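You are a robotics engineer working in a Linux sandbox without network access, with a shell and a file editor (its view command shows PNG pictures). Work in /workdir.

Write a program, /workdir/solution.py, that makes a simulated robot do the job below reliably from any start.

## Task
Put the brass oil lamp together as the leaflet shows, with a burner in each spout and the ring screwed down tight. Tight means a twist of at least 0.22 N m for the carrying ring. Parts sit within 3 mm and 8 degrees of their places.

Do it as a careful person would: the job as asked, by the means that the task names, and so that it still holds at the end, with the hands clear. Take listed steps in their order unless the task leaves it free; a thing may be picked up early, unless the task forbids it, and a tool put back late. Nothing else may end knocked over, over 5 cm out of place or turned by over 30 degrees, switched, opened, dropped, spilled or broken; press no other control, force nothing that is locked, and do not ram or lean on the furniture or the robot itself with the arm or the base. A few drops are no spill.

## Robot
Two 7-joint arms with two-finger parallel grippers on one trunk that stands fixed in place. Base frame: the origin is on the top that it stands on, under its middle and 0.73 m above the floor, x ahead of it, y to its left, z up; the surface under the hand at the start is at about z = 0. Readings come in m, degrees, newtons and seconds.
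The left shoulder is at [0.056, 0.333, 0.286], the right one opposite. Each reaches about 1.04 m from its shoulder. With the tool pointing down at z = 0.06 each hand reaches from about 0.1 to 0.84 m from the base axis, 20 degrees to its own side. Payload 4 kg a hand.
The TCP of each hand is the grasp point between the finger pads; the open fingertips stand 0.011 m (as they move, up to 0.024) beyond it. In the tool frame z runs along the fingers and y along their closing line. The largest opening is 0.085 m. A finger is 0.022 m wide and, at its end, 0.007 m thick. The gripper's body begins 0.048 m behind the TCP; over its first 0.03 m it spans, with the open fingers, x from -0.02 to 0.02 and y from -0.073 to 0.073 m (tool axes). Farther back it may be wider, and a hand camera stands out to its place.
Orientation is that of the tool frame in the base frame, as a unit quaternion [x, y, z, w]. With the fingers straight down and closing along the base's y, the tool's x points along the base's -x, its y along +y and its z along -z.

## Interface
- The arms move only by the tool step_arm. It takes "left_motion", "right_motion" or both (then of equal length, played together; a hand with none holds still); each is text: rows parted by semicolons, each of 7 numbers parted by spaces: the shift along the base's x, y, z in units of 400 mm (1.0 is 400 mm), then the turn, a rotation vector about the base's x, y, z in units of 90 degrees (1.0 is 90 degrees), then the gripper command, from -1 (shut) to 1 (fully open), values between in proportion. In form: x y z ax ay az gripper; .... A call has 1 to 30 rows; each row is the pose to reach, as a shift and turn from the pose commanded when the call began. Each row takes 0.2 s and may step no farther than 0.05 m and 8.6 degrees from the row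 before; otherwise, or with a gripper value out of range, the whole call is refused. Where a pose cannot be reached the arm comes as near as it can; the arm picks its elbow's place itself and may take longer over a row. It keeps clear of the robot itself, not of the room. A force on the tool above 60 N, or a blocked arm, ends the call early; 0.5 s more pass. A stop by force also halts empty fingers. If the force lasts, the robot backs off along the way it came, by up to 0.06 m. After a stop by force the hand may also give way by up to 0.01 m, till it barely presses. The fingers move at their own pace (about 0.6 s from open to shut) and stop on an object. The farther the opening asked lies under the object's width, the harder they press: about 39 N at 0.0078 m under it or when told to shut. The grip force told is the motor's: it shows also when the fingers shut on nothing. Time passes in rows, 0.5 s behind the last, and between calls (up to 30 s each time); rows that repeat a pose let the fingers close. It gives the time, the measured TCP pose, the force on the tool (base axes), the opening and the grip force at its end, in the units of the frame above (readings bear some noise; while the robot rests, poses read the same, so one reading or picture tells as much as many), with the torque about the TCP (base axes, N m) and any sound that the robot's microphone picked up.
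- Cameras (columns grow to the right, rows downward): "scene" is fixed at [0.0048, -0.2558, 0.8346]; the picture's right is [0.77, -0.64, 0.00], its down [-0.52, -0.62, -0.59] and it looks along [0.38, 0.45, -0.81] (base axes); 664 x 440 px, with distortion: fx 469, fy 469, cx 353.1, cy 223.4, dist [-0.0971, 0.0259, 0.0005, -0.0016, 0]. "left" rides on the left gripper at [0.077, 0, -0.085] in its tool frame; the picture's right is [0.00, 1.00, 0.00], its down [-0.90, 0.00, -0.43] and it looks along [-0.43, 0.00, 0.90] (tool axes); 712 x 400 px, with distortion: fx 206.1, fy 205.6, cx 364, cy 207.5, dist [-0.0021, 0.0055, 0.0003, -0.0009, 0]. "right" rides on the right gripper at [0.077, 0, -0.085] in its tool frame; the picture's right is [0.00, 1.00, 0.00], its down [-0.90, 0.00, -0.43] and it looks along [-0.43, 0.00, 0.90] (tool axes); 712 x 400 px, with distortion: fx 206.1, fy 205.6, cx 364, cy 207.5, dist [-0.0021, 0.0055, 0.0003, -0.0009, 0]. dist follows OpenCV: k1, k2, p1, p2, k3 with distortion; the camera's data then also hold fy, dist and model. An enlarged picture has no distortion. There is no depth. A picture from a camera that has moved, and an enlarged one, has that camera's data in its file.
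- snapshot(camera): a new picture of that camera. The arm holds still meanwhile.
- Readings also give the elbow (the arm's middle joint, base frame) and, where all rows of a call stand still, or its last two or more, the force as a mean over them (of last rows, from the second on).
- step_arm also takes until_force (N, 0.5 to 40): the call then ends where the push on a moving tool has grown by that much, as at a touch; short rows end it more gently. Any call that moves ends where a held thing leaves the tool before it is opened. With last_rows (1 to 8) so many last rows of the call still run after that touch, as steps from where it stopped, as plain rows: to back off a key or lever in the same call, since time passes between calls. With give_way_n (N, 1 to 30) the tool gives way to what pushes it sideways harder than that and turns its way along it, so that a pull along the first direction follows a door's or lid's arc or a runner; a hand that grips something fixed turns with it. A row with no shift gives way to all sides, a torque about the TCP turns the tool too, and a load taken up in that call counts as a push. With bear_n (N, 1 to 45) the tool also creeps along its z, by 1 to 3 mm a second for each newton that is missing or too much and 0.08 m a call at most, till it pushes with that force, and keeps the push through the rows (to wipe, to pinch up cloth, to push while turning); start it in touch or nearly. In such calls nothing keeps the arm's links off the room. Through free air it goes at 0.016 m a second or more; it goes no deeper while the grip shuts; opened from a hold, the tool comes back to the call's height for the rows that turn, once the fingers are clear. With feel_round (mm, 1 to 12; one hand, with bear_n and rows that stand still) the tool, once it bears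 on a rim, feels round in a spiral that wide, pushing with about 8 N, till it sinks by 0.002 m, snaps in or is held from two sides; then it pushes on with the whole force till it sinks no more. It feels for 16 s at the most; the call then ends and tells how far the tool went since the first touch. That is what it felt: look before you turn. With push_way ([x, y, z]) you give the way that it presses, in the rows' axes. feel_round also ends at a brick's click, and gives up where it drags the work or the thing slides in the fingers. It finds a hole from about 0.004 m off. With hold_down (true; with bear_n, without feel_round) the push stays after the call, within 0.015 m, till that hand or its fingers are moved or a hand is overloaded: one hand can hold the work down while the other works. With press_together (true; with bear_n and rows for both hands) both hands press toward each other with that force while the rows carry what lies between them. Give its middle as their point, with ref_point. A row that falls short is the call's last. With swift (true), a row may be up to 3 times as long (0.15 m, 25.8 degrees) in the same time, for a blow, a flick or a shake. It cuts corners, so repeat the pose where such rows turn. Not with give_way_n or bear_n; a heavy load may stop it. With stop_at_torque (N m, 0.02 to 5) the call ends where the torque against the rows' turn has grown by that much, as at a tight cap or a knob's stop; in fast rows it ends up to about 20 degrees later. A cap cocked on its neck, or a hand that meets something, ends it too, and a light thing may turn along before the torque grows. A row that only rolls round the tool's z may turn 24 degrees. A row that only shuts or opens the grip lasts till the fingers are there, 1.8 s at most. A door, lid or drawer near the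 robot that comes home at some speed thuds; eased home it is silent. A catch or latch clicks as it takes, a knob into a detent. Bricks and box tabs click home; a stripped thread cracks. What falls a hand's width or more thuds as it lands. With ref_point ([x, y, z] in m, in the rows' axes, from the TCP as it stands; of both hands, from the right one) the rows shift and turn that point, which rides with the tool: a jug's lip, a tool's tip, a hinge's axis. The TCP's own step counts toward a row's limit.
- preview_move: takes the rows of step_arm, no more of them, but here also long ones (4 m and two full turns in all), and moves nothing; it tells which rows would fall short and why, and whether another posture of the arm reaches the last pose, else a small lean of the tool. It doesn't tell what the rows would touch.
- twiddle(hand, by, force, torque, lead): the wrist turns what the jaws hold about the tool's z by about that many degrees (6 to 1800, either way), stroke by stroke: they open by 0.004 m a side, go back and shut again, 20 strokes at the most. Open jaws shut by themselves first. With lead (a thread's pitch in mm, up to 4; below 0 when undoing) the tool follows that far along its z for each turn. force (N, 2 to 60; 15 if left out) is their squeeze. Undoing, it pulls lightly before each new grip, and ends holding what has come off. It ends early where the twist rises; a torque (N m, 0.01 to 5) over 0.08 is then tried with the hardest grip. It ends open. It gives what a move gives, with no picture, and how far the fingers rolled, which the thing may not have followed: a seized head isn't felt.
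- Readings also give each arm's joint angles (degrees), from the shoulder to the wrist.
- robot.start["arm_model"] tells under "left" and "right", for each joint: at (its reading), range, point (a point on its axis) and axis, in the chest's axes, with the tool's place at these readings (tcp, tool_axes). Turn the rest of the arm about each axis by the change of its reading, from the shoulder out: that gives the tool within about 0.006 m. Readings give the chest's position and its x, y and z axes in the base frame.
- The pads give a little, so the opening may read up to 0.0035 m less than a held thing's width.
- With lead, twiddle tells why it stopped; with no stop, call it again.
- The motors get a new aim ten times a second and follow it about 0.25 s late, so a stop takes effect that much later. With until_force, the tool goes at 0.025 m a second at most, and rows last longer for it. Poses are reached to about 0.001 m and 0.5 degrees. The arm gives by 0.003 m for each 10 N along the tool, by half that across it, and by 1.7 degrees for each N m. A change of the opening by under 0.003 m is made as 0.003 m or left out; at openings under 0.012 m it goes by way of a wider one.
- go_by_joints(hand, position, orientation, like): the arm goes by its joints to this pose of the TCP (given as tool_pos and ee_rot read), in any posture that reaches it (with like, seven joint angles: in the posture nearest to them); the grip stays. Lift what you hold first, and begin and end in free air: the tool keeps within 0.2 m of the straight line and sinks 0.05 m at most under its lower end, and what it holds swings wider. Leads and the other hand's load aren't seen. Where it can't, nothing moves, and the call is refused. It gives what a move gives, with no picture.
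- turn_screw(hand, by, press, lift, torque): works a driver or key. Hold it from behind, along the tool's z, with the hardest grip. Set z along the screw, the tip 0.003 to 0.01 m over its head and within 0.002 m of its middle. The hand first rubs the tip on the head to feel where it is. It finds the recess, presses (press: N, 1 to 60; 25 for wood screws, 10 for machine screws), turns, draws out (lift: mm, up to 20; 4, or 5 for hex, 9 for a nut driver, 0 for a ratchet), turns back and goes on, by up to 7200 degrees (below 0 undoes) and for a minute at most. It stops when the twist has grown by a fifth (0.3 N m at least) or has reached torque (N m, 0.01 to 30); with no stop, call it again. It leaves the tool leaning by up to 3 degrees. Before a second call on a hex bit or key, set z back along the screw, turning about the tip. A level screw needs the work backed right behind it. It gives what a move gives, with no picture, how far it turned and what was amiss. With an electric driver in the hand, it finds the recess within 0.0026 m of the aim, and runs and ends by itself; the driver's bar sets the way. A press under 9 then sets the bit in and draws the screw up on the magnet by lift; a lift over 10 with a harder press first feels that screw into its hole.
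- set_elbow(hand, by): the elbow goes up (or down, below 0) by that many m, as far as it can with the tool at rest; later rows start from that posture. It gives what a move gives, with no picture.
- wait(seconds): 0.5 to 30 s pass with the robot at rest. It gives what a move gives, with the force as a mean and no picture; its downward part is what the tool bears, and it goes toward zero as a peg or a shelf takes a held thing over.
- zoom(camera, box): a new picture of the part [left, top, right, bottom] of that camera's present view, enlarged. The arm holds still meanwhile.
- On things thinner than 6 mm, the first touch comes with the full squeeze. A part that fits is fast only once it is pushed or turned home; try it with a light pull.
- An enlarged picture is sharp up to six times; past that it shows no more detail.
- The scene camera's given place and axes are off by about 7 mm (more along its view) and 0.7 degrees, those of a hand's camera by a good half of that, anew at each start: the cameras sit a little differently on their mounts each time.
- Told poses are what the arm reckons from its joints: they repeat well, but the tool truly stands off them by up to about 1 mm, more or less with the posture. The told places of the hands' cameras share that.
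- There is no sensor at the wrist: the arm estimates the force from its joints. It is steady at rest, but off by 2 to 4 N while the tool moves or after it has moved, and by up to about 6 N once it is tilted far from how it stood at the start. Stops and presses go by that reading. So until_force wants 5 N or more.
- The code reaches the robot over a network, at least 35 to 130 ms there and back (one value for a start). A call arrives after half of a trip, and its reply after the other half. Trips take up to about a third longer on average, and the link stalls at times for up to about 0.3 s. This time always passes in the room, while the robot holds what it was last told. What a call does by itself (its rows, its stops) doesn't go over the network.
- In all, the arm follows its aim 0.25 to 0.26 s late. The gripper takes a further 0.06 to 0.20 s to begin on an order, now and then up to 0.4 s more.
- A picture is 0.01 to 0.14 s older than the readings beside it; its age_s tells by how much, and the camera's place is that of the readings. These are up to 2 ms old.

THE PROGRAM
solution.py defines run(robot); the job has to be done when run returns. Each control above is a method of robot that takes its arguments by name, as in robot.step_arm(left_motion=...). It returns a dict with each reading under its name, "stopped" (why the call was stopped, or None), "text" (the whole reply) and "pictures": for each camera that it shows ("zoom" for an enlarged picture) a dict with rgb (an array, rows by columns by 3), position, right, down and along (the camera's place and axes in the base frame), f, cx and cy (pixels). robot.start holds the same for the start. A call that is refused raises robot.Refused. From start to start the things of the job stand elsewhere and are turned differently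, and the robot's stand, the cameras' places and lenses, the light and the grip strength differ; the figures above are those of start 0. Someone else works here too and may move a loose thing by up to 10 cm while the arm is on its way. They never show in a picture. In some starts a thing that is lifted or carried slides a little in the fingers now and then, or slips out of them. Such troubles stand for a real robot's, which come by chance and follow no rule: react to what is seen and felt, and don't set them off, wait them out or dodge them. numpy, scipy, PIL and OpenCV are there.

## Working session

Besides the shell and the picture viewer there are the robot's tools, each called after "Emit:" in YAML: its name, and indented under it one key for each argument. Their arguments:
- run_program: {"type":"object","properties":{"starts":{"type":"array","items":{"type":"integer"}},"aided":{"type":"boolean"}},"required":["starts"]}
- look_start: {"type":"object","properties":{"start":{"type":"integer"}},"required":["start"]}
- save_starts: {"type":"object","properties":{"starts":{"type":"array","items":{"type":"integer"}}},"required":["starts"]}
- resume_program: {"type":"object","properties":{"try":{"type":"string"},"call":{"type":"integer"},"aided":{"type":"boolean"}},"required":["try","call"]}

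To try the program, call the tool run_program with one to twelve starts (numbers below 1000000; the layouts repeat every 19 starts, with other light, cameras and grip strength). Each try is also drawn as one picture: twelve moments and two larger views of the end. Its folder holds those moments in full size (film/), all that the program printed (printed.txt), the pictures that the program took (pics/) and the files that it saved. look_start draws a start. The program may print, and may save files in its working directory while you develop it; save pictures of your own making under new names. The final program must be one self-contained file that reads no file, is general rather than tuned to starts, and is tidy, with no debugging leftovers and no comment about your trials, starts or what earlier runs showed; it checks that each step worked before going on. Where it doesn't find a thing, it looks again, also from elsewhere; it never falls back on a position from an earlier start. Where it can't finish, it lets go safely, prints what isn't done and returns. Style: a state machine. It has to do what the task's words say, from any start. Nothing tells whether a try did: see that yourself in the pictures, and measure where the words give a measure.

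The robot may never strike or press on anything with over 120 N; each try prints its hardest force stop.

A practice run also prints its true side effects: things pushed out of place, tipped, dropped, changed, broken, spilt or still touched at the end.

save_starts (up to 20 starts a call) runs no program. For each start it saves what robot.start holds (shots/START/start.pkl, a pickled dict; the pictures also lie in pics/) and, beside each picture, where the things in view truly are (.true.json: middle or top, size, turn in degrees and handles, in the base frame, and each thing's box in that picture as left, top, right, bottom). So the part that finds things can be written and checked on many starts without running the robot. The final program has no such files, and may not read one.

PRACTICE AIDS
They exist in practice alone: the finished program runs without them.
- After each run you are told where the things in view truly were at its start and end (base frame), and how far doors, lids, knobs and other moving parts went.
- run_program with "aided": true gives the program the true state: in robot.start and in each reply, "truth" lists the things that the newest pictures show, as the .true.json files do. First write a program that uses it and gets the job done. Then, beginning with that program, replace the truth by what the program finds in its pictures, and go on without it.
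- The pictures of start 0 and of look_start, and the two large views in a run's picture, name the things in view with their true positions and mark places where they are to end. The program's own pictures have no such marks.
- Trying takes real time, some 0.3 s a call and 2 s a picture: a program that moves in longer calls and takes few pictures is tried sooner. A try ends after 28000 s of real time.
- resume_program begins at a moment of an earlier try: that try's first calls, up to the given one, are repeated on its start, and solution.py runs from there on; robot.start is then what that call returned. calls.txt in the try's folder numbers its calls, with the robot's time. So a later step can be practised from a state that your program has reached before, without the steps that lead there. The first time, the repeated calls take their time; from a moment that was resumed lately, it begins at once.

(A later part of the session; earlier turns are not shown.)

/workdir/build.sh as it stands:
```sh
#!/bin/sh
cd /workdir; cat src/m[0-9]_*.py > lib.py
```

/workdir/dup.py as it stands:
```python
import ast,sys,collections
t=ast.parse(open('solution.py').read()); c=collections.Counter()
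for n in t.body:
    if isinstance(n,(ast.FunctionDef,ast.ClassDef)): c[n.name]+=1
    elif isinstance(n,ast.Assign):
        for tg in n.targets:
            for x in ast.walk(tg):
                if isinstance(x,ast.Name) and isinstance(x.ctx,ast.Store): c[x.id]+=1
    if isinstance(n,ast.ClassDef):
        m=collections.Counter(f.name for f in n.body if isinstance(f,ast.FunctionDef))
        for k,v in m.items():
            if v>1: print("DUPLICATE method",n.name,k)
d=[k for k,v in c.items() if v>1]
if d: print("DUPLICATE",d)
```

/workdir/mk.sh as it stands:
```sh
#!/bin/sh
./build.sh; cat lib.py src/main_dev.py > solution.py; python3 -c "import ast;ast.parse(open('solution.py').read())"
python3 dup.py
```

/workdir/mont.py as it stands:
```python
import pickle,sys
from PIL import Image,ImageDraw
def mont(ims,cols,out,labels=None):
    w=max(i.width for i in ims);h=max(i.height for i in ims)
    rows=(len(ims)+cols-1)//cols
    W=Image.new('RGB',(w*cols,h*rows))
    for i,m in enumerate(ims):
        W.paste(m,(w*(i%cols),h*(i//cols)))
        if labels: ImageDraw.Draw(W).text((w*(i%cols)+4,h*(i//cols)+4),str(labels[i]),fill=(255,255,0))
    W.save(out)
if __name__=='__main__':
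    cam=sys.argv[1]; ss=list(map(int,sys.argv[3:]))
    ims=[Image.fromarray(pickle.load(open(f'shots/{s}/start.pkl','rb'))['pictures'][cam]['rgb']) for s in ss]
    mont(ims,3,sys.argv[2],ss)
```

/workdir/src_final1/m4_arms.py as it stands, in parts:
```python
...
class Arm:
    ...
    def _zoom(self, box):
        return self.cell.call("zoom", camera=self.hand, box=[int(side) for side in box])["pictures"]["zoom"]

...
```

View /tmp/b1.png

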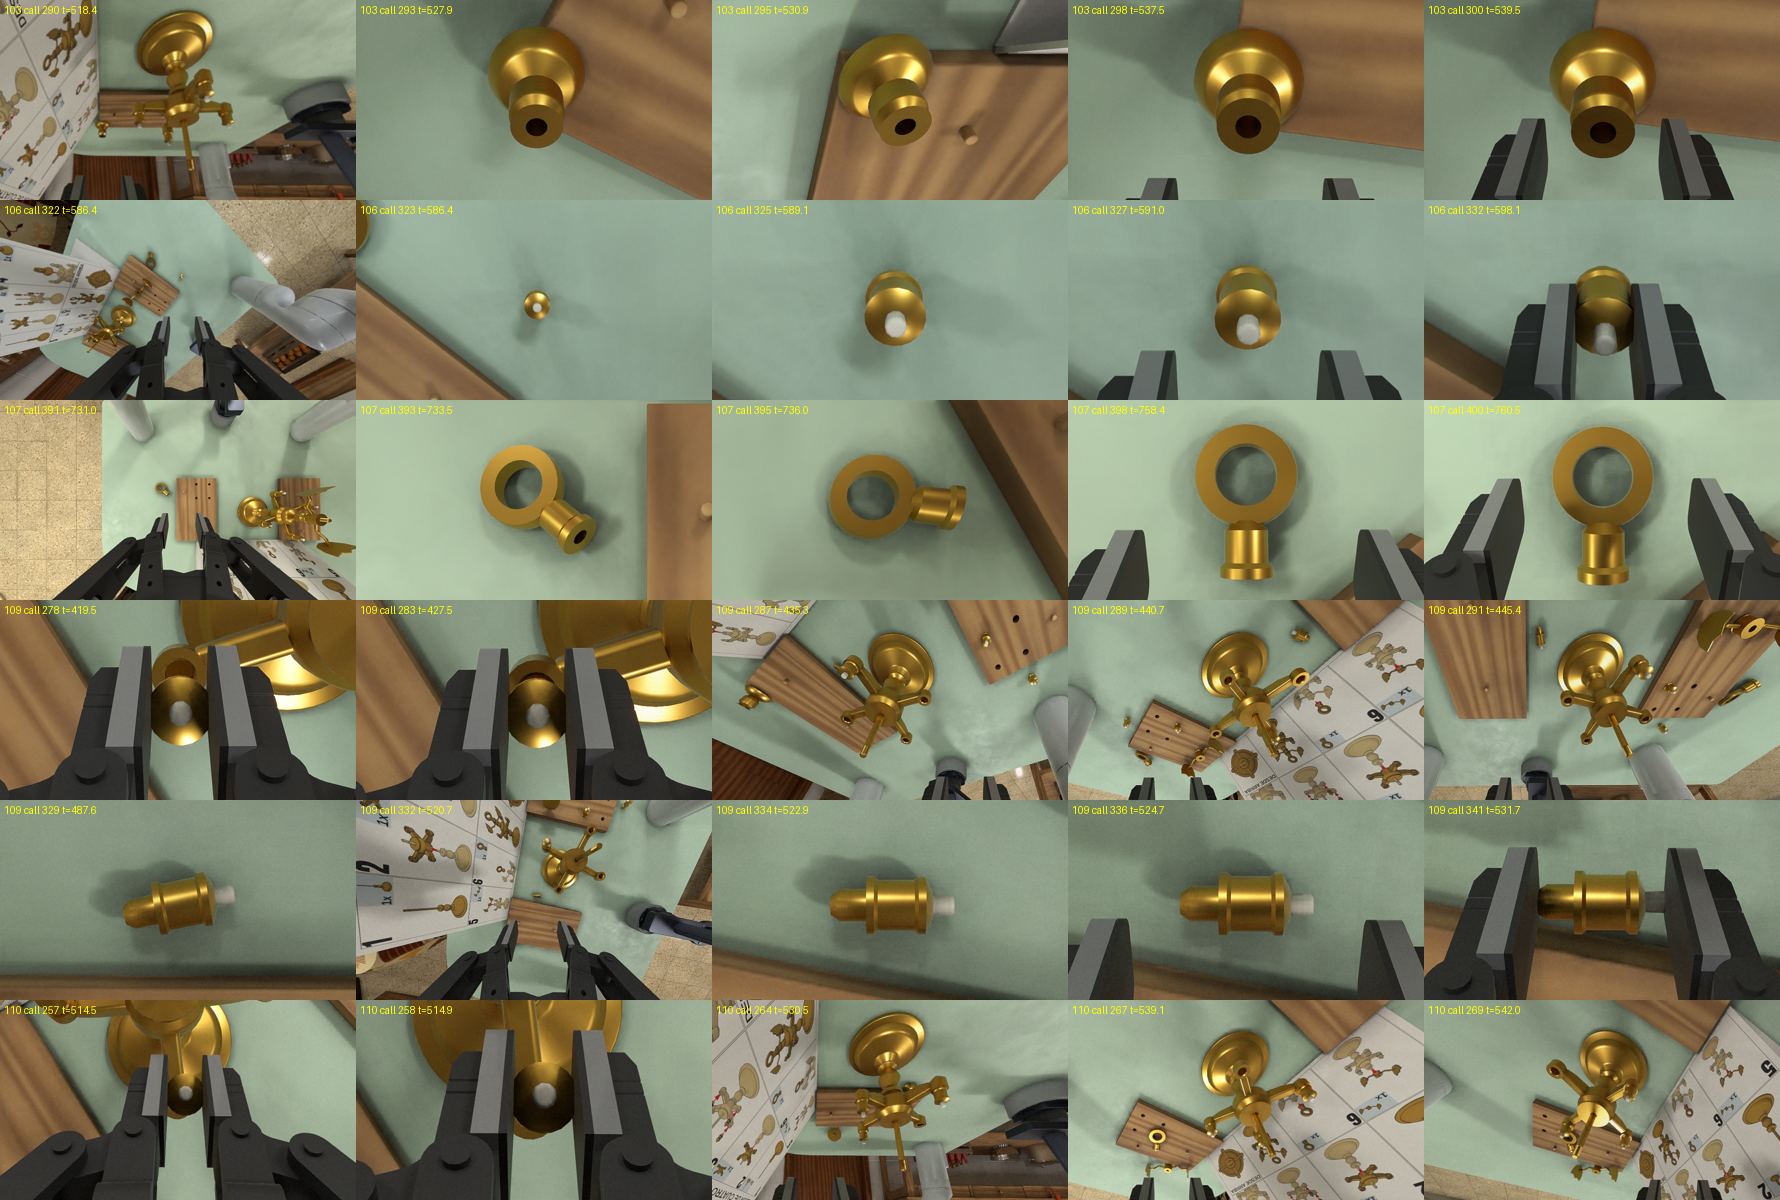

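View /tmp/b2.png

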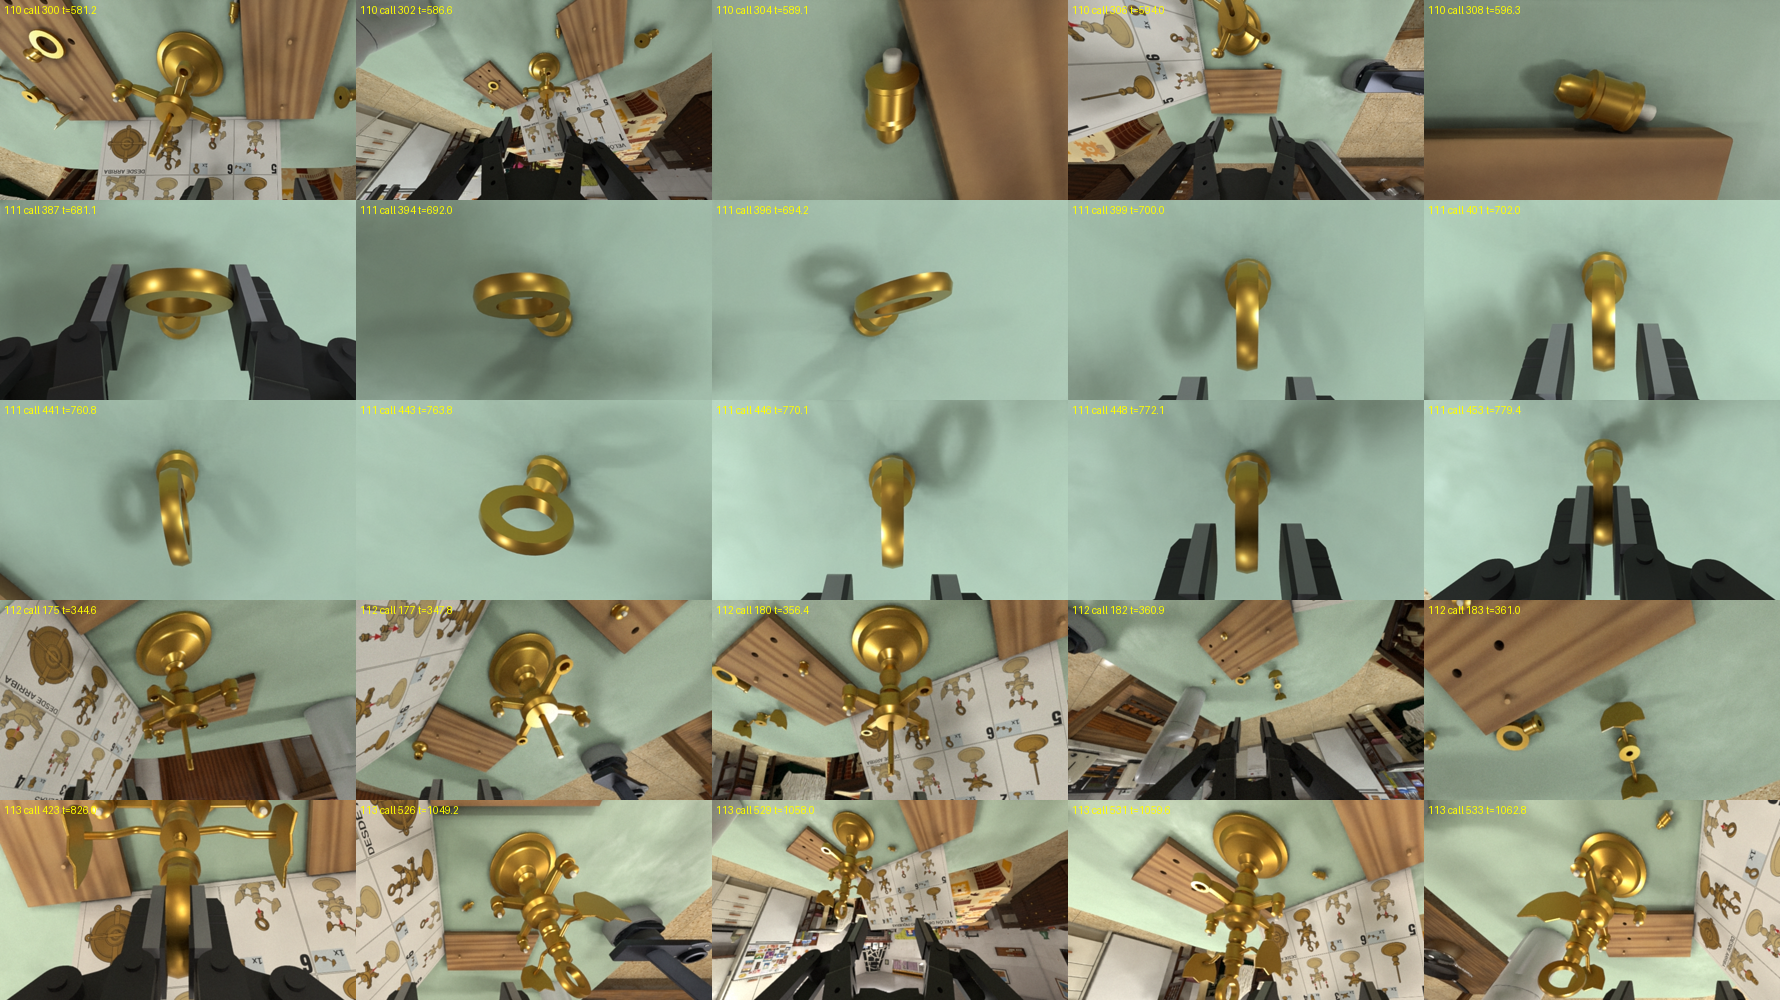

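```bash
cd /workdir && cat > span.py <<'EOF'
import glob,sys,os
from PIL import Image
from mont import mont
run,a,b=sys.argv[1],int(sys.argv[2]),int(sys.argv[3])
d=glob.glob(f'runs/{run}')[0]
L={int(l.split()[0]):l.split() for l in open(d+'/calls.txt')}
zs=[k for k in L if L[k][3]=='zoom']
files=sorted(glob.glob(d+'/pics/*_zoom.png'),key=lambda f:int(os.path.basename(f).split('_')[0]))
sel=[(k,f) for k,f in zip(zs,files) if a<=k<=b]
print(' '.join(f"{k}:{L[k][1]}{'z' if L[k][3]=='zoom' else '' if L[k][3]=='step_arm' else 'J'}" for k in range(a,b+1) if k in L))
mont([Image.open(f).convert('RGB').resize((445,250)) for k,f in sel],4,sys.argv[4],[f'call {k} t={L[k][1]}' for k,f in sel])
EOF
export PYTHONPATH=$PYTHONPATH:/workdir; python3 span.py 052_start109 205 284 /tmp/s1.png; python3 span.py 052_start110 235 264 /tmp/s2.png
```

```text
205:308.4 206:310.1 207:310.2z 208:310.2z 209:312.4 210:312.5z 211:314.4 212:314.4z 213:315.9 214:317.7 215:318.8 216:321.2 217:321.2z 218:325.9 219:325.9z 220:327.7 221:330.6 222:330.6z 223:333.8 224:333.9z 225:336.6 226:336.7z 227:337.0z 228:338.8 229:340.1 230:344.6 231:345.7 232:348.3 233:352.0 234:352.0z 235:358.3 236:358.4z 237:360.9 238:360.9z 239:364.2 240:364.2z 241:366.4 242:366.4z 243:368.6 244:368.6z 245:370.8 246:370.8z 247:373.4 248:377.7 249:377.7z 250:379.9 251:380.0z 252:381.6 253:381.7z 254:383.2 255:385.0 256:386.3 257:388.7 258:388.7z 259:394.4 260:394.4z 261:396.2 262:399.1 263:399.1z 264:402.5 265:402.6z 266:405.3 267:405.4z 268:405.7z 269:408.1 270:408.1z 271:409.9 272:412.8 273:412.9z 274:416.2 275:416.3z 276:419.0 277:419.1z 278:419.5z 279:421.4 280:422.7 281:424.1 282:427.5 283:427.5z 284:429.4
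235:477.5 236:479.9 237:480.0z 238:486.9 239:489.7 240:489.8z 241:491.6 242:494.5 243:494.6z 244:498.0 245:498.1z 246:500.9 247:501.0z 248:501.4z 249:503.2 250:503.3z 251:505.1 252:508.0 253:508.1z 254:511.5 255:511.6z 256:514.4 257:514.5z 258:514.9z 259:516.8 260:521.7 261:522.9 262:525.5 263:530.4 264:530.5z
```

View /tmp/s1.png

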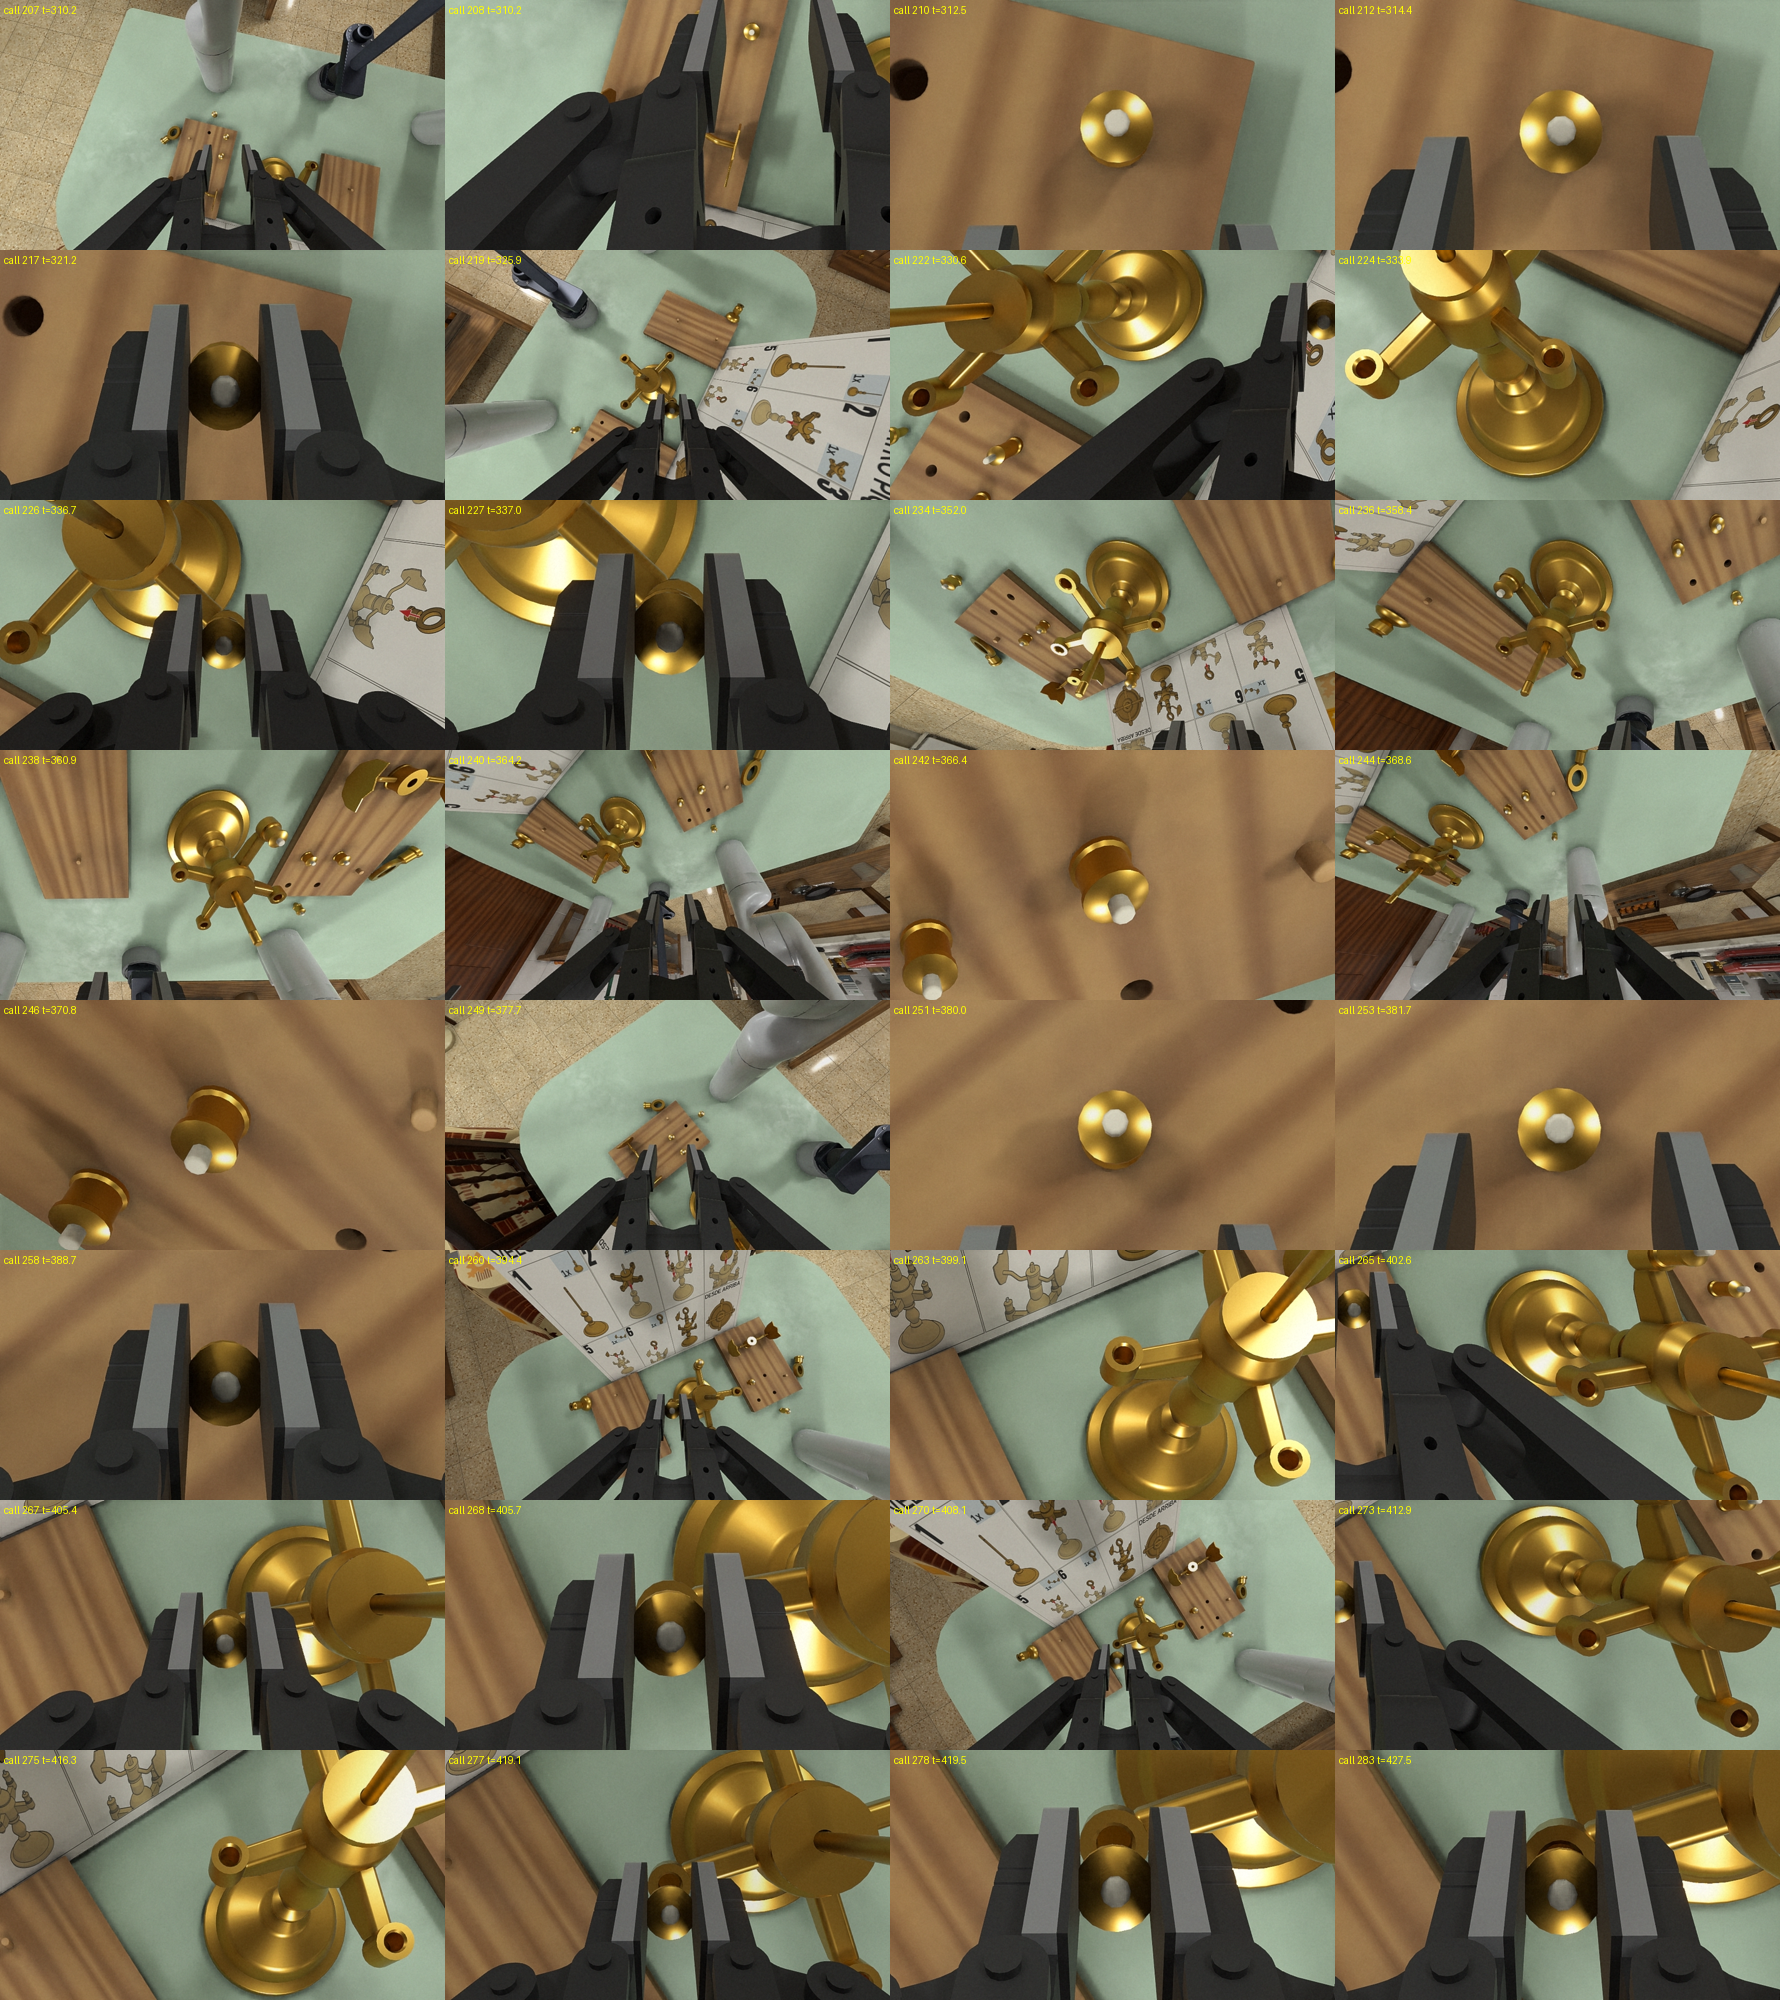

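View /tmp/s2.png

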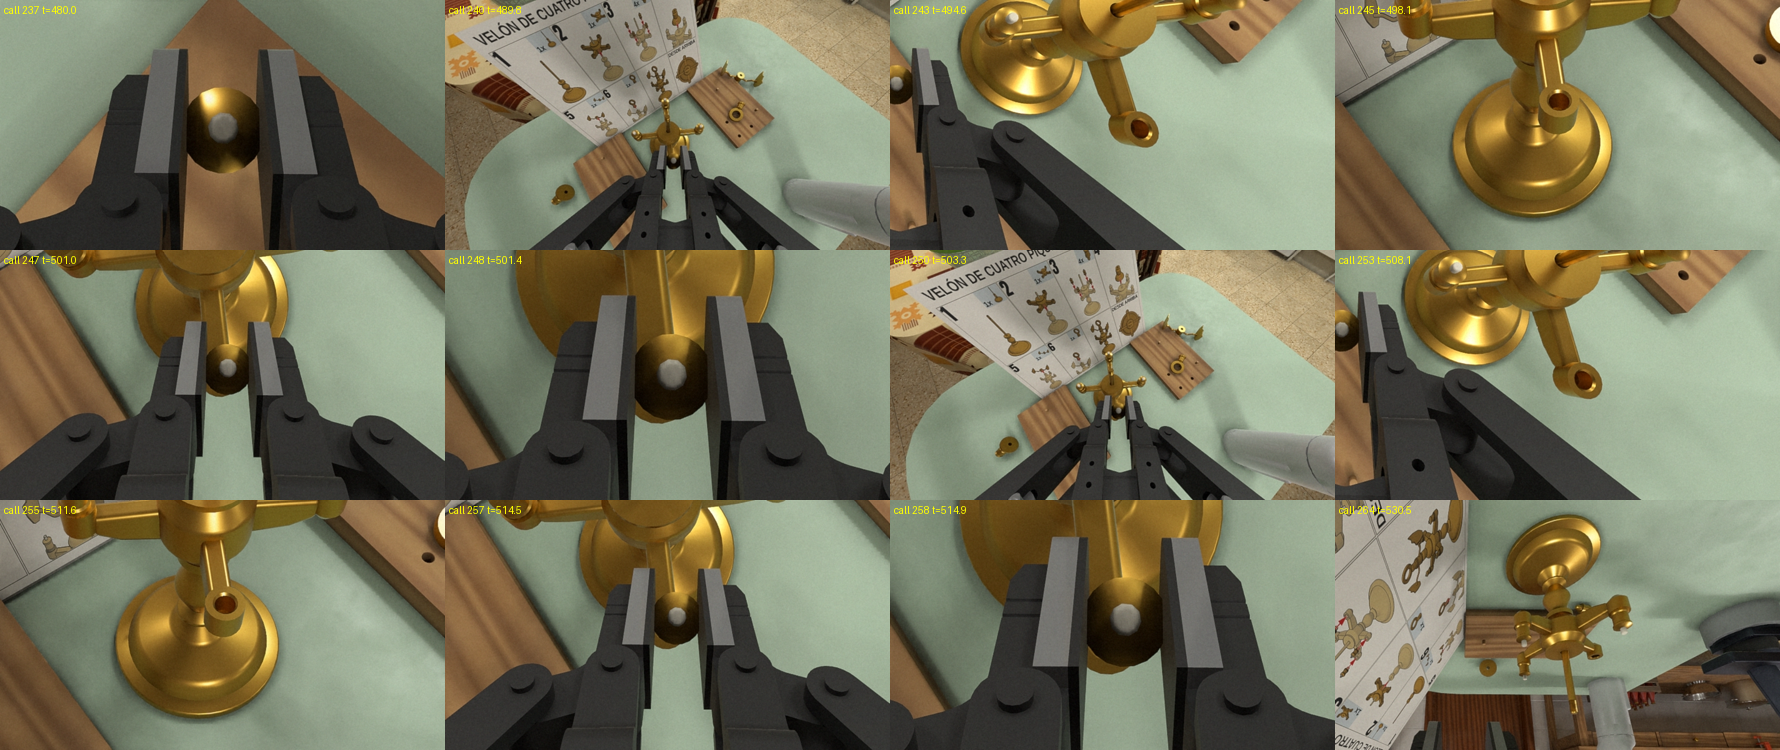

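```bash
cd /workdir && cat src/m9_dev.py src/main_dev.py; grep -n "log(\|record(" src/m3_vision.py src/m7_job.py | cut -c1-220; cat tr.py
```

```text
import pickle, sys, time, traceback, glob, io, os
np.set_printoptions(precision=2, suppress=True, linewidth=200)
STOP = False
PICS, TAG, CELL, T0, CALLS, MARKS = [], [""], [], time.time(), [0], {}
def log(*a): print("%6.1f %4d %3d" % (CELL[0].readings["time_s"] if CELL else 0, time.time() - T0, CALLS[0]), *a, flush=True)
from contextlib import contextmanager
@contextmanager
def logged(kind):
    try: yield
    except kind as e: log("   refused:", e)
def fmt(T):
    s = step_of(T); return "%s mm %s deg" % (s[:3] * 1e3, np.degrees(s[3:]))
def record(arm, picture):
    jpg = cv2.imencode(".jpg", picture["rgb"], [cv2.IMWRITE_JPEG_QUALITY, 96, cv2.IMWRITE_JPEG_SAMPLING_FACTOR, cv2.IMWRITE_JPEG_SAMPLING_FACTOR_444])[1]
    PICS.append(dict(picture, rgb=jpg, hand=arm.hand, tool=arm.tool, width=float(arm.reading("width")), truth=arm.cell.readings.get("truth"),
                     name=TAG[0], mount=arm.mount, cast=arm.cast, time=arm.cell.readings["time_s"], held=arm.held and (arm.held.model.name, arm.load.pose),
                     bodies=[(b.model.name, b.pose.copy()) for b in arm.cell.obstacles()]))
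M = dict(foot=FOOT, font=FONT, burner=BURNER, dome=DOME, shade=SHADE, ring=RING)
MODELS = {m.name: m for m in [*M.values(), BURNER_BOARD, PEGGED_BOARD, LEAFLET]}
class Saver(pickle.Pickler):
    def persistent_id(self, o):
        if isinstance(o, Model): return o.name
        if isinstance(o, View): return "view"
        if CELL and o is CELL[0].robot: return "robot"
        if CELL and o is CELL[0].readings: return "readings"
        if isinstance(o, type) and o.__name__ in ("Job", "Cell", "Arm", "Body", "Plan", "Seat", "Hold"): return "class " + o.__name__
class Loader(pickle.Unpickler):
    robot = None
    def persistent_load(self, k):
        if k.startswith("class "): return globals()[k[6:]]
        return {"view": None, "robot": self.robot, "readings": dict(self.robot.start) if self.robot else {}}.get(k, MODELS.get(k))
def checkpoint(job, state):
    f = io.BytesIO(); Saver(f).dump(job)
    r = job.cell.readings
    MARKS[CALLS[0], state.name] = (f.getvalue(), r["time_s"], {k: v for k, v in r.items() if k not in ("pictures", "truth", "text")})
def restore(blob, robot=None):
    l = Loader(io.BytesIO(blob)); l.robot = robot; return l.load()
class Counted:
    def __init__(self, robot): self._r = robot; self.start = robot.start; self.Refused = robot.Refused
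    def __getattr__(self, k):
        def call(**a):
            CALLS[0] += 1; r = getattr(self._r, k)(**a)
            if k == "step_arm" and r.get("truth"): jolts(r["truth"])
            return r
        return call
SEEN = {}
def jolts(truth):
    import inspect as I
    font = [b for b in truth if b["name"] == "lamp font" and abs(b["centre"][2] - 0.123) < 0.002]
    if not font: return
    now = [(np.array(b["centre"]), b["yaw"] - font[0]["yaw"], b["tilt"], b["name"]) for b in truth if b["name"] in ("wick burner", "shade holder")]
    held = CELL[0].active.load.middle if CELL and CELL[0].active and CELL[0].active.held else np.zeros(3)
    worst = 0
    for c, yaw, tilt, name in SEEN.get("on", []):
        same = [b for b in now if b[3] == name]
        if len(same) < SEEN["n"].get(name, 0) or not same: continue
        b = min(same, key=lambda b: np.linalg.norm(b[0] - c))
        worst = max(worst, 999 if np.linalg.norm(b[0] - c) > 0.02 else abs((b[1] - yaw + 180) % 360 - 180) + abs(b[2] - tilt))
    SEEN["n"] = {name: sum(b[3] == name for b in now) for name in ("wick burner", "shade holder")}
    SEEN["on"] = [b for b in now if abs(b[0][2] - (0.141 if "wick" in b[3] else 0.21)) < 0.0015 and b[2] < 3 and np.linalg.norm(b[0] - held) > 0.02
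                  and np.linalg.norm((b[0] - font[0]["centre"])[:2]) < 0.07]
    if worst >= 2: log("      JOLT %.0f" % worst, TAG[0], "/".join(f.function for f in I.stack()[4:7]))
def developed(work):
    def run(robot):
        sys.stdout = open("log.txt", "w", buffering=1)
        robot = Counted(robot); job, state = Job(robot), State.CLEAR
        try:
            if robot.start["time_s"] > 0:
                name, CALLS[0], state = open("/workdir/resume.txt").read().split(); CALLS[0] = int(CALLS[0])
                blob, t, r = pickle.load(open(f"/workdir/runs/{name}/marks.pkl", "rb"))[CALLS[0], state]
                job, state = restore(blob, robot), State[state]; job.views = []
                for k, v in Job(robot).__dict__.items(): job.__dict__.setdefault(k, v)
                for a in job.cell.arms.values():
                    for k, v in Arm(job.cell, a.hand).__dict__.items(): a.__dict__.setdefault(k, v)
                if job.move: job.move.__dict__.setdefault("origin", job.part.pose)
                job.cell.readings = {**r, **robot.start}; print("resumed", name, t, robot.start["time_s"])
            CELL.append(job.cell); work(job, state)
            print("end t=%d mounted=%d tight=%s troubles=%s" % (job.cell.readings["time_s"], len(job.cell.mounted), job.tight, job.troubles), file=sys.__stdout__)
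        except Exception: traceback.print_exc(file=sys.stdout); print("CRASH", traceback.format_exc()[-300:], file=sys.__stdout__)
        finally:
            pickle.dump(PICS, open("views.pkl", "wb")); pickle.dump(MARKS, open("marks.pkl", "wb"))
    return run

@developed
def run(job, state):
    job.run(state)
src/m3_vision.py:11:    r, g, b = np.moveaxis(np.log(cv2.GaussianBlur(rgb.astype(np.float32), (0, 0), 0.8) + 6), -1, 0)
src/m7_job.py:54:            TAG[0] = state.name; log("==", state.name); checkpoint(self, state)
src/m7_job.py:58:                log("TROUBLE", repr(trouble))
src/m7_job.py:137:        log("plan", self.part.model.name, self.onto_lamp, self.move.hand, "%.1f" % self.move.cost, self.move.seat.pose[:3, 3] * 1e3, round(tilt_of(self.move.seat.pose)))
src/m7_job.py:153:            log("   no route")
src/m7_job.py:163:        log("   at grip", fmt(inverse(behind(0)) @ arm.tool), arm.reading("contact_force"))
src/m7_job.py:165:        log("   shut", arm.width, arm.reading("gripper_force"), arm.reading("contact_force"), fmt(inverse(behind(0)) @ arm.tool))
src/m7_job.py:198:        log("   in hand", load.model.name, "%.2f" % agrees, fmt(inverse(pinch) @ seen.pose @ inverse(load.pose) @ pinch), arm.width)
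src/m7_job.py:248:            log("   seat cost %.1f" % cost, seat.pose[:3, 3] * 1e3)
src/m7_job.py:281:            log("   lower", "%.1f -> %.1f" % (height * 1e3, self.height() * 1e3), (self.arm.load.pose - self.move.seat.pose)[:2, 3] * 1e3, self.arm.reading("contact_force"), self.arm.reading("ft_torque"
src/m7_job.py:292:                log("      wiggle", stroke, moved * 1e3, arm.reading("contact_force"))
src/m7_job.py:295:        log("      wiggle failed")
src/m7_job.py:342:        log("   gauge %.1f" % ((self.height() - entry) * 1e3))
src/m7_job.py:433:        log("   regrip", self.arm.reading("contact_force"), self.arm.reading("gripper_force"), self.arm.width)
src/m7_job.py:446:        log("   before", self.arm.reading("contact_force"))
src/m7_job.py:459:        log("   turned %.0f  total %.0f z %.1f wrist %.0f" % (turned, self.ring_turned, arm.tool[2, 3] * 1e3, arm.wrist), arm.reading("contact_force"), arm.reading("ft_torque"), arm.width)
src/m7_job.py:499:            log("      rise", rise)
import pickle,sys
V=pickle.load(open(f'runs/{sys.argv[1]}/views.pkl','rb'));key=sys.argv[2];t0,t1=map(float,sys.argv[3:5]);last=None
for k,v in enumerate(V):
    if not t0<=v['time']<=t1: continue
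    s=' '.join('%s/%d'%(','.join('%d'%(c*1e3) for c in t['centre']),t['tilt']) for t in v['truth'] or [] if key in t['name'] and 'board' not in t['name'])
    if s!=last: print(k,v['time'],v['name'],v['hand'][0],'held' if v['held'] else '',s)
    last=s
```

```bash
cd /workdir && ./mk.sh && tail -5 solution.py
```

```text
    return run

@developed
def run(job, state):
    job.run(state)
```

Emit:
run_program:
  starts: [109,110,113,107]
  aided: true

```text
start 109: the program ran to its end; ended at 1205 s after 615 calls; force stops 0; side effects: none; picture: runs/053_start109/film.png
truly, at the start (base frame, m): lamp foot middle [0.318, -0.09, 0.111], turned 108.0 degrees; lamp font middle [0.25, 0.15, 0.039], turned -118.0 degrees; wick burner middle [0.235, -0.258, 0.023], turned -90.0 degrees; wick burner middle [0.179, -0.308, 0.017], turned 28.0 degrees; wick burner middle [0.29, -0.258, 0.023], turned -90.0 degrees; wick burner middle [0.29, -0.31, 0.023], turned -90.0 degrees; font dome middle [0.436, 0.21, 0.028], turned 175.0 degrees; shade holder middle [0.395, -0.31, 0.04], turned -90.0 degrees; carrying ring middle [0.269, -0.418, 0.012], turned -130.0 degrees; lamp leaflet middle [0.556, -0.1, 0.133], turned -90.0 degrees; burner board middle [0.335, -0.31, 0.013], turned -90.0 degrees; pegged board middle [0.335, 0.11, 0.013], turned -90.0 degrees
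truly, at the end (base frame, m): lamp foot middle [0.318, -0.089, 0.111], turned 108.0 degrees; lamp font middle [0.317, -0.089, 0.123], turned -83.0 degrees; wick burner middle [0.383, -0.081, 0.141], turned -142.0 degrees; wick burner middle [0.252, -0.098, 0.141], turned 124.0 degrees; wick burner middle [0.326, -0.154, 0.141], turned -103.0 degrees; wick burner middle [0.309, -0.024, 0.141], turned 26.0 degrees; font dome middle [0.319, -0.089, 0.166], turned 81.0 degrees; shade holder middle [0.318, -0.089, 0.21], turned 7.0 degrees; carrying ring middle [0.318, -0.089, 0.241], turned -29.0 degrees
end t=1205 mounted=8 tight=True troubles=['pick: a part slipped out of the right hand']

start 110: the program ran to its end; ended at 1046 s after 514 calls; force stops 0; side effects: none; picture: runs/053_start110/film.png
truly, at the start (base frame, m): lamp foot middle [0.392, -0.122, 0.111], turned 9.0 degrees; lamp font middle [0.301, 0.109, 0.039], turned -160.0 degrees; wick burner middle [0.285, -0.308, 0.023], turned -90.0 degrees; wick burner middle [0.247, -0.383, 0.017], turned -140.0 degrees; wick burner middle [0.371, -0.238, 0.008], turned 177.0 degrees; wick burner middle [0.297, -0.502, 0.017], turned -26.0 degrees; font dome middle [0.447, 0.2, 0.016], turned 36.0 degrees; shade holder middle [0.435, -0.456, 0.031], turned 38.0 degrees; carrying ring middle [0.345, -0.353, 0.024], turned -156.0 degrees; lamp leaflet middle [0.606, -0.15, 0.133], turned -90.0 degrees; pegged board middle [0.385, 0.06, 0.013], turned -90.0 degrees; burner board middle [0.385, -0.36, 0.013], turned -90.0 degrees
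truly, at the end (base frame, m): lamp foot middle [0.392, -0.122, 0.111], turned 9.0 degrees; lamp font middle [0.392, -0.122, 0.123], turned 149.0 degrees; wick burner middle [0.358, -0.179, 0.141], turned -104.0 degrees; wick burner middle [0.335, -0.088, 0.141], turned -7.0 degrees; wick burner middle [0.449, -0.156, 0.141], turned 140.0 degrees; wick burner middle [0.426, -0.065, 0.141], turned 18.0 degrees; font dome middle [0.392, -0.122, 0.166], turned 103.0 degrees; shade holder middle [0.392, -0.123, 0.21], turned 149.0 degrees; carrying ring middle [0.392, -0.122, 0.241], turned -30.0 degrees
end t=1045 mounted=8 tight=True troubles=[]

start 113: the program ran to its end; ended at 1162 s after 592 calls; force stops 0; side effects: none; picture: runs/053_start113/film.png
truly, at the start (base frame, m): lamp foot middle [0.296, -0.132, 0.111], turned 100.0 degrees; lamp font middle [0.246, 0.105, 0.039], turned -53.0 degrees; wick burner middle [0.235, -0.258, 0.023], turned -90.0 degrees; wick burner middle [0.124, -0.28, 0.017], turned -157.0 degrees; wick burner middle [0.29, -0.258, 0.023], turned -90.0 degrees; wick burner middle [0.279, -0.461, 0.017], turned -106.0 degrees; font dome middle [0.43, 0.184, 0.036], turned -112.0 degrees; shade holder middle [0.344, -0.375, 0.04], turned -176.0 degrees; carrying ring middle [0.291, -0.307, 0.024], turned -172.0 degrees; lamp leaflet middle [0.556, -0.1, 0.133], turned -90.0 degrees; burner board middle [0.335, -0.31, 0.013], turned -90.0 degrees; pegged board middle [0.335, 0.11, 0.013], turned -90.0 degrees
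truly, at the end (base frame, m): lamp foot middle [0.297, -0.131, 0.111], turned 99.0 degrees; lamp font middle [0.297, -0.131, 0.123], turned -128.0 degrees; wick burner middle [0.338, -0.08, 0.141], turned -117.0 degrees; wick burner middle [0.256, -0.183, 0.141], turned 144.0 degrees; wick burner middle [0.245, -0.091, 0.141], turned -5.0 degrees; wick burner middle [0.349, -0.171, 0.141], turned -24.0 degrees; font dome middle [0.297, -0.131, 0.166], turned -107.0 degrees; shade holder middle [0.298, -0.131, 0.21], turned -128.0 degrees; carrying ring middle [0.297, -0.131, 0.241], turned -21.0 degrees
end t=1162 mounted=8 tight=True troubles=['pick: the dome is not where it was']

start 107: the program ran to its end; ended at 1177 s after 588 calls; force stops 0; side effects: none; picture: runs/053_start107/film.png
truly, at the start (base frame, m): lamp foot middle [0.397, 0.125, 0.111], turned 12.0 degrees; lamp font middle [0.337, 0.358, 0.039], turned 108.0 degrees; wick burner middle [0.293, 0.002, 0.008], turned 12.0 degrees; wick burner middle [0.205, -0.174, 0.017], turned 19.0 degrees; wick burner middle [0.34, -0.058, 0.023], turned -90.0 degrees; wick burner middle [0.34, -0.11, 0.023], turned -90.0 degrees; font dome middle [0.47, 0.31, 0.036], turned -90.0 degrees; shade holder middle [0.419, -0.212, 0.029], turned -28.0 degrees; carrying ring middle [0.305, -0.248, 0.008], turned -40.0 degrees; lamp leaflet middle [0.606, 0.1, 0.133], turned -90.0 degrees; pegged board middle [0.385, 0.31, 0.013], turned -90.0 degrees; burner board middle [0.385, -0.11, 0.013], turned -90.0 degrees
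truly, at the end (base frame, m): lamp foot middle [0.397, 0.127, 0.111], turned 12.0 degrees; lamp font middle [0.397, 0.127, 0.123], turned 105.0 degrees; wick burner middle [0.415, 0.064, 0.141], turned -12.0 degrees; wick burner middle [0.38, 0.192, 0.141], turned 71.0 degrees; wick burner middle [0.334, 0.11, 0.141], turned -75.0 degrees; wick burner middle [0.461, 0.145, 0.141], turned -41.0 degrees; font dome middle [0.397, 0.127, 0.166], turned -102.0 degrees; shade holder middle [0.397, 0.127, 0.21], turned -74.0 degrees; carrying ring middle [0.397, 0.127, 0.241], turned -11.0 degrees
end t=1177 mounted=8 tight=True troubles=[]
```

```bash
cd /workdir && cp final_1.py solution.py && md5sum solution.py && cat dev.py && grep -n "JOLT" runs/05[03]_start*/log.txt runs/04[89]_start*/log.txt | cut -c1-150 | awk '{ if ($0 ~ /JOLT [0-9][0-9]/) print }' | head -30; grep -h "in hand burner" runs/04[89]_start*/log.txt runs/05[03]_start*/log.txt | cut -c16-120 | awk '{print}' | python3 -c "
import sys,re,numpy as np
R=[]
for l in sys.stdin:
    n=list(map(float,re.findall(r'-?\d+\.?\d*',l.split('burner')[1])))
    R.append(n[:7])
R=np.array(R);print(len(R)); a=np.linalg.norm(R[:,4:7],axis=1)
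print(np.percentile(R[:,0],[1,5,25,50]),np.percentile(a,[50,90,95,99]))
np.set_printoptions(precision=2,suppress=True);print(R[a>3])"
```

```text
c454a6169068c34892a3310f3be2acb0  solution.py
from lib import *
import pickle
from PIL import Image
from mont import mont
np.set_printoptions(precision=2,suppress=True,linewidth=170)
def load(run):
    V=pickle.load(open(f"runs/{run}/views.pkl","rb"))
    for v in V:
        if v["rgb"].ndim<3: v["rgb"]=cv2.imdecode(v["rgb"],1)
    return V
def draw(view,bodies,z=1,others=()):
    im=cv2.resize(view.rgb.astype('u1'),None,fx=z,fy=z,interpolation=cv2.INTER_CUBIC)
    for b in bodies:
        e=visible_edges(view,b,[o for o in [*bodies,*others] if o is not b])
        for p,o in zip(e[1],e[3]): cv2.circle(im,tuple(np.round(((p+0.5)*z-0.5)*16).astype(int)),12,(255,0,0) if o else (0,80,255),-1,cv2.LINE_AA,4)
    return Image.fromarray(im)
NAMES={'lamp foot':'foot','lamp font':'font','wick burner':'burner','font dome':'dome','shade holder':'shade','carrying ring':'ring'}
def truth_of(v,key,near=None):
    c=[t for t in v['truth'] if NAMES.get(t['name'])==key]
    if near is not None: c.sort(key=lambda t:np.linalg.norm(np.array(t['centre'])-near))
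    return c[0]
def guess(model,t,views,reach=4*MM,verbose=False):
    """pose from truth (centre,tilt) by trying tilt directions"""
    best=None
    for az in (range(0,360,20) if t['tilt']>3 else [0]):
      for spin in ([0] if model.folds==0 else range(0,360//model.folds,30) if t['tilt']>3 else [t['yaw']]):
        T=turn('z',az)@turn('y',t['tilt'])@turn('z',spin);T[:3,3]=np.array(t['centre'])-T[:3,:3]@model.middle
        b=Body(model,T);pts=carry(T,model.sparse);s=0
        for v in views:
            p=v.project(pts);ok=v.shows(p);p=p[ok].astype(int);s+=cv2.GaussianBlur(v.masks['brass'],(0,0),5)[p[:,1],p[:,0]].sum()
        best=(best or [])+[(s,b)]
    best.sort(key=lambda x:-x[0])
    r=[fit_pose(views,b,reach) for s,b in best[:4]]
    return max(r,key=lambda x:x[1])

def views_of(V,mounts=None,casts=None,doubt=0.2*MM):
    casts=casts or {}
    return [View(v,(mounts or {}).get(v['hand'],np.eye(4)),casts.get(v['hand'],(-0.12,0.12)),doubt) for v in V]
def calibrated(V,M):
    mounts={};casts={}
    for h in HANDS:
        P=[v for v in V if v['hand']==h and v['name']=='pano'];C=[v for v in V if v['hand']==h and v['name']=='cal']
        if not C: continue
        casts[h]=table_hue((P or C)[0]['rgb']);t=truth_of(C[0],'foot')['centre']
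        mounts[h]=fit_mount(views_of(C,None,casts),Body(M['foot'],pose((*t[:2],0))))[0]
    return mounts,casts

import lib
def sets(runs,key):
    """(views, body, others) for each closely viewed thing of this kind"""
    out=[]
    for run in runs:
        V=load(run)
        for tag in sorted({v['name'] for v in V if v['name'].endswith(M[key].name) and v['name'][0].isdigit()}):
            P=[v for v in V if v['name']==tag]
            vs=[]
            for v in P:
                w=View(v,v['mount'],v['cast'],0.4*MM);w.blockers=[Hand(v['tool'],v['width'])];vs.append(w)
            models={m.name:m for m in [*M.values(),BURNER_BOARD,PEGGED_BOARD,LEAFLET]}
            bodies=[Body(models[n],T) for n,T in V[-1]['bodies'] if n in models]
            aim=vs[-1].eye+unit(vs[-1].rays(vs[-1].size/2))*0.2
            b=min((b for b in bodies if b.model is M[key]),key=lambda b:sum(np.linalg.norm(w.project(b.middle)-w.size/2) for w in vs))
            out.append([vs,b,[o for o in bodies if o is not b],run,truth_of(V[0],key,b.middle) if any(NAMES.get(t['name'])==key for t in V[0]['truth']) else None])
    return out
def crop(view,b,size=330,others=(),over=True):
    c=view.project(b.middle);r=b.model.radius*view.scale(b.middle)*1.15;z=size/(2*r)
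    im=draw(view,[b] if over else [],z,others)
    x,y=(c+0.5)*z
    return im.crop((int(x-size/2),int(y-size/2),int(x+size/2),int(y+size/2)))
RUNS=['017_start0','017_start3','017_start4','017_start16']
def mark(run,call,state):
    blob,t,r=pickle.load(open(f'runs/{run}/marks.pkl','rb'))[call,state]
    j=restore(blob);j.cell.readings=r;j.views=[];return j
def view_of(v,doubt=0.2*MM):
    w=View(v,v['mount'],v['cast'] if v['cast'] is not None else table_hue(v['rgb']),doubt);w.blockers=[Hand(v['tool'],v['width'])]
    if v['held']: w.blockers.append(Body(MODELS[v['held'][0]],v['held'][1]))
    return w
def bodies_of(v): return [Body(MODELS[n],T) for n,T in v['bodies'] if n in MODELS]
def sheet(ims,cols,path='/tmp/a.png'):
    ims=[np.array(i) for i in ims];h=max(i.shape[0] for i in ims);w=max(i.shape[1] for i in ims)
    out=np.zeros((h*(-(-len(ims)//cols)),w*cols,3),'u1')
    for k,i in enumerate(ims): out[k//cols*h:k//cols*h+i.shape[0],k%cols*w:k%cols*w+i.shape[1]]=i
    Image.fromarray(out).save(path)
runs/053_start113/log.txt:435: 947.2 1215 500       JOLT 25 INSERT slide/lower/set_on_thread
runs/049_start90/log.txt:153: 379.4  436 211       JOLT 27 INSERT slide/lower/feed
runs/049_start91/log.txt:572:1130.2 1723 597       JOLT 999 SCREW turn_ring/screw/run
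235
[0.78 0.82 0.86 0.89] [0.19131126 0.61561811 0.74791634 2.0808121 ]
[[ 1.    1.16 -0.2  -0.7   1.43  5.71  0.85]
 [ 0.94  0.51  0.4   0.52  0.84  8.25  0.35]]
```

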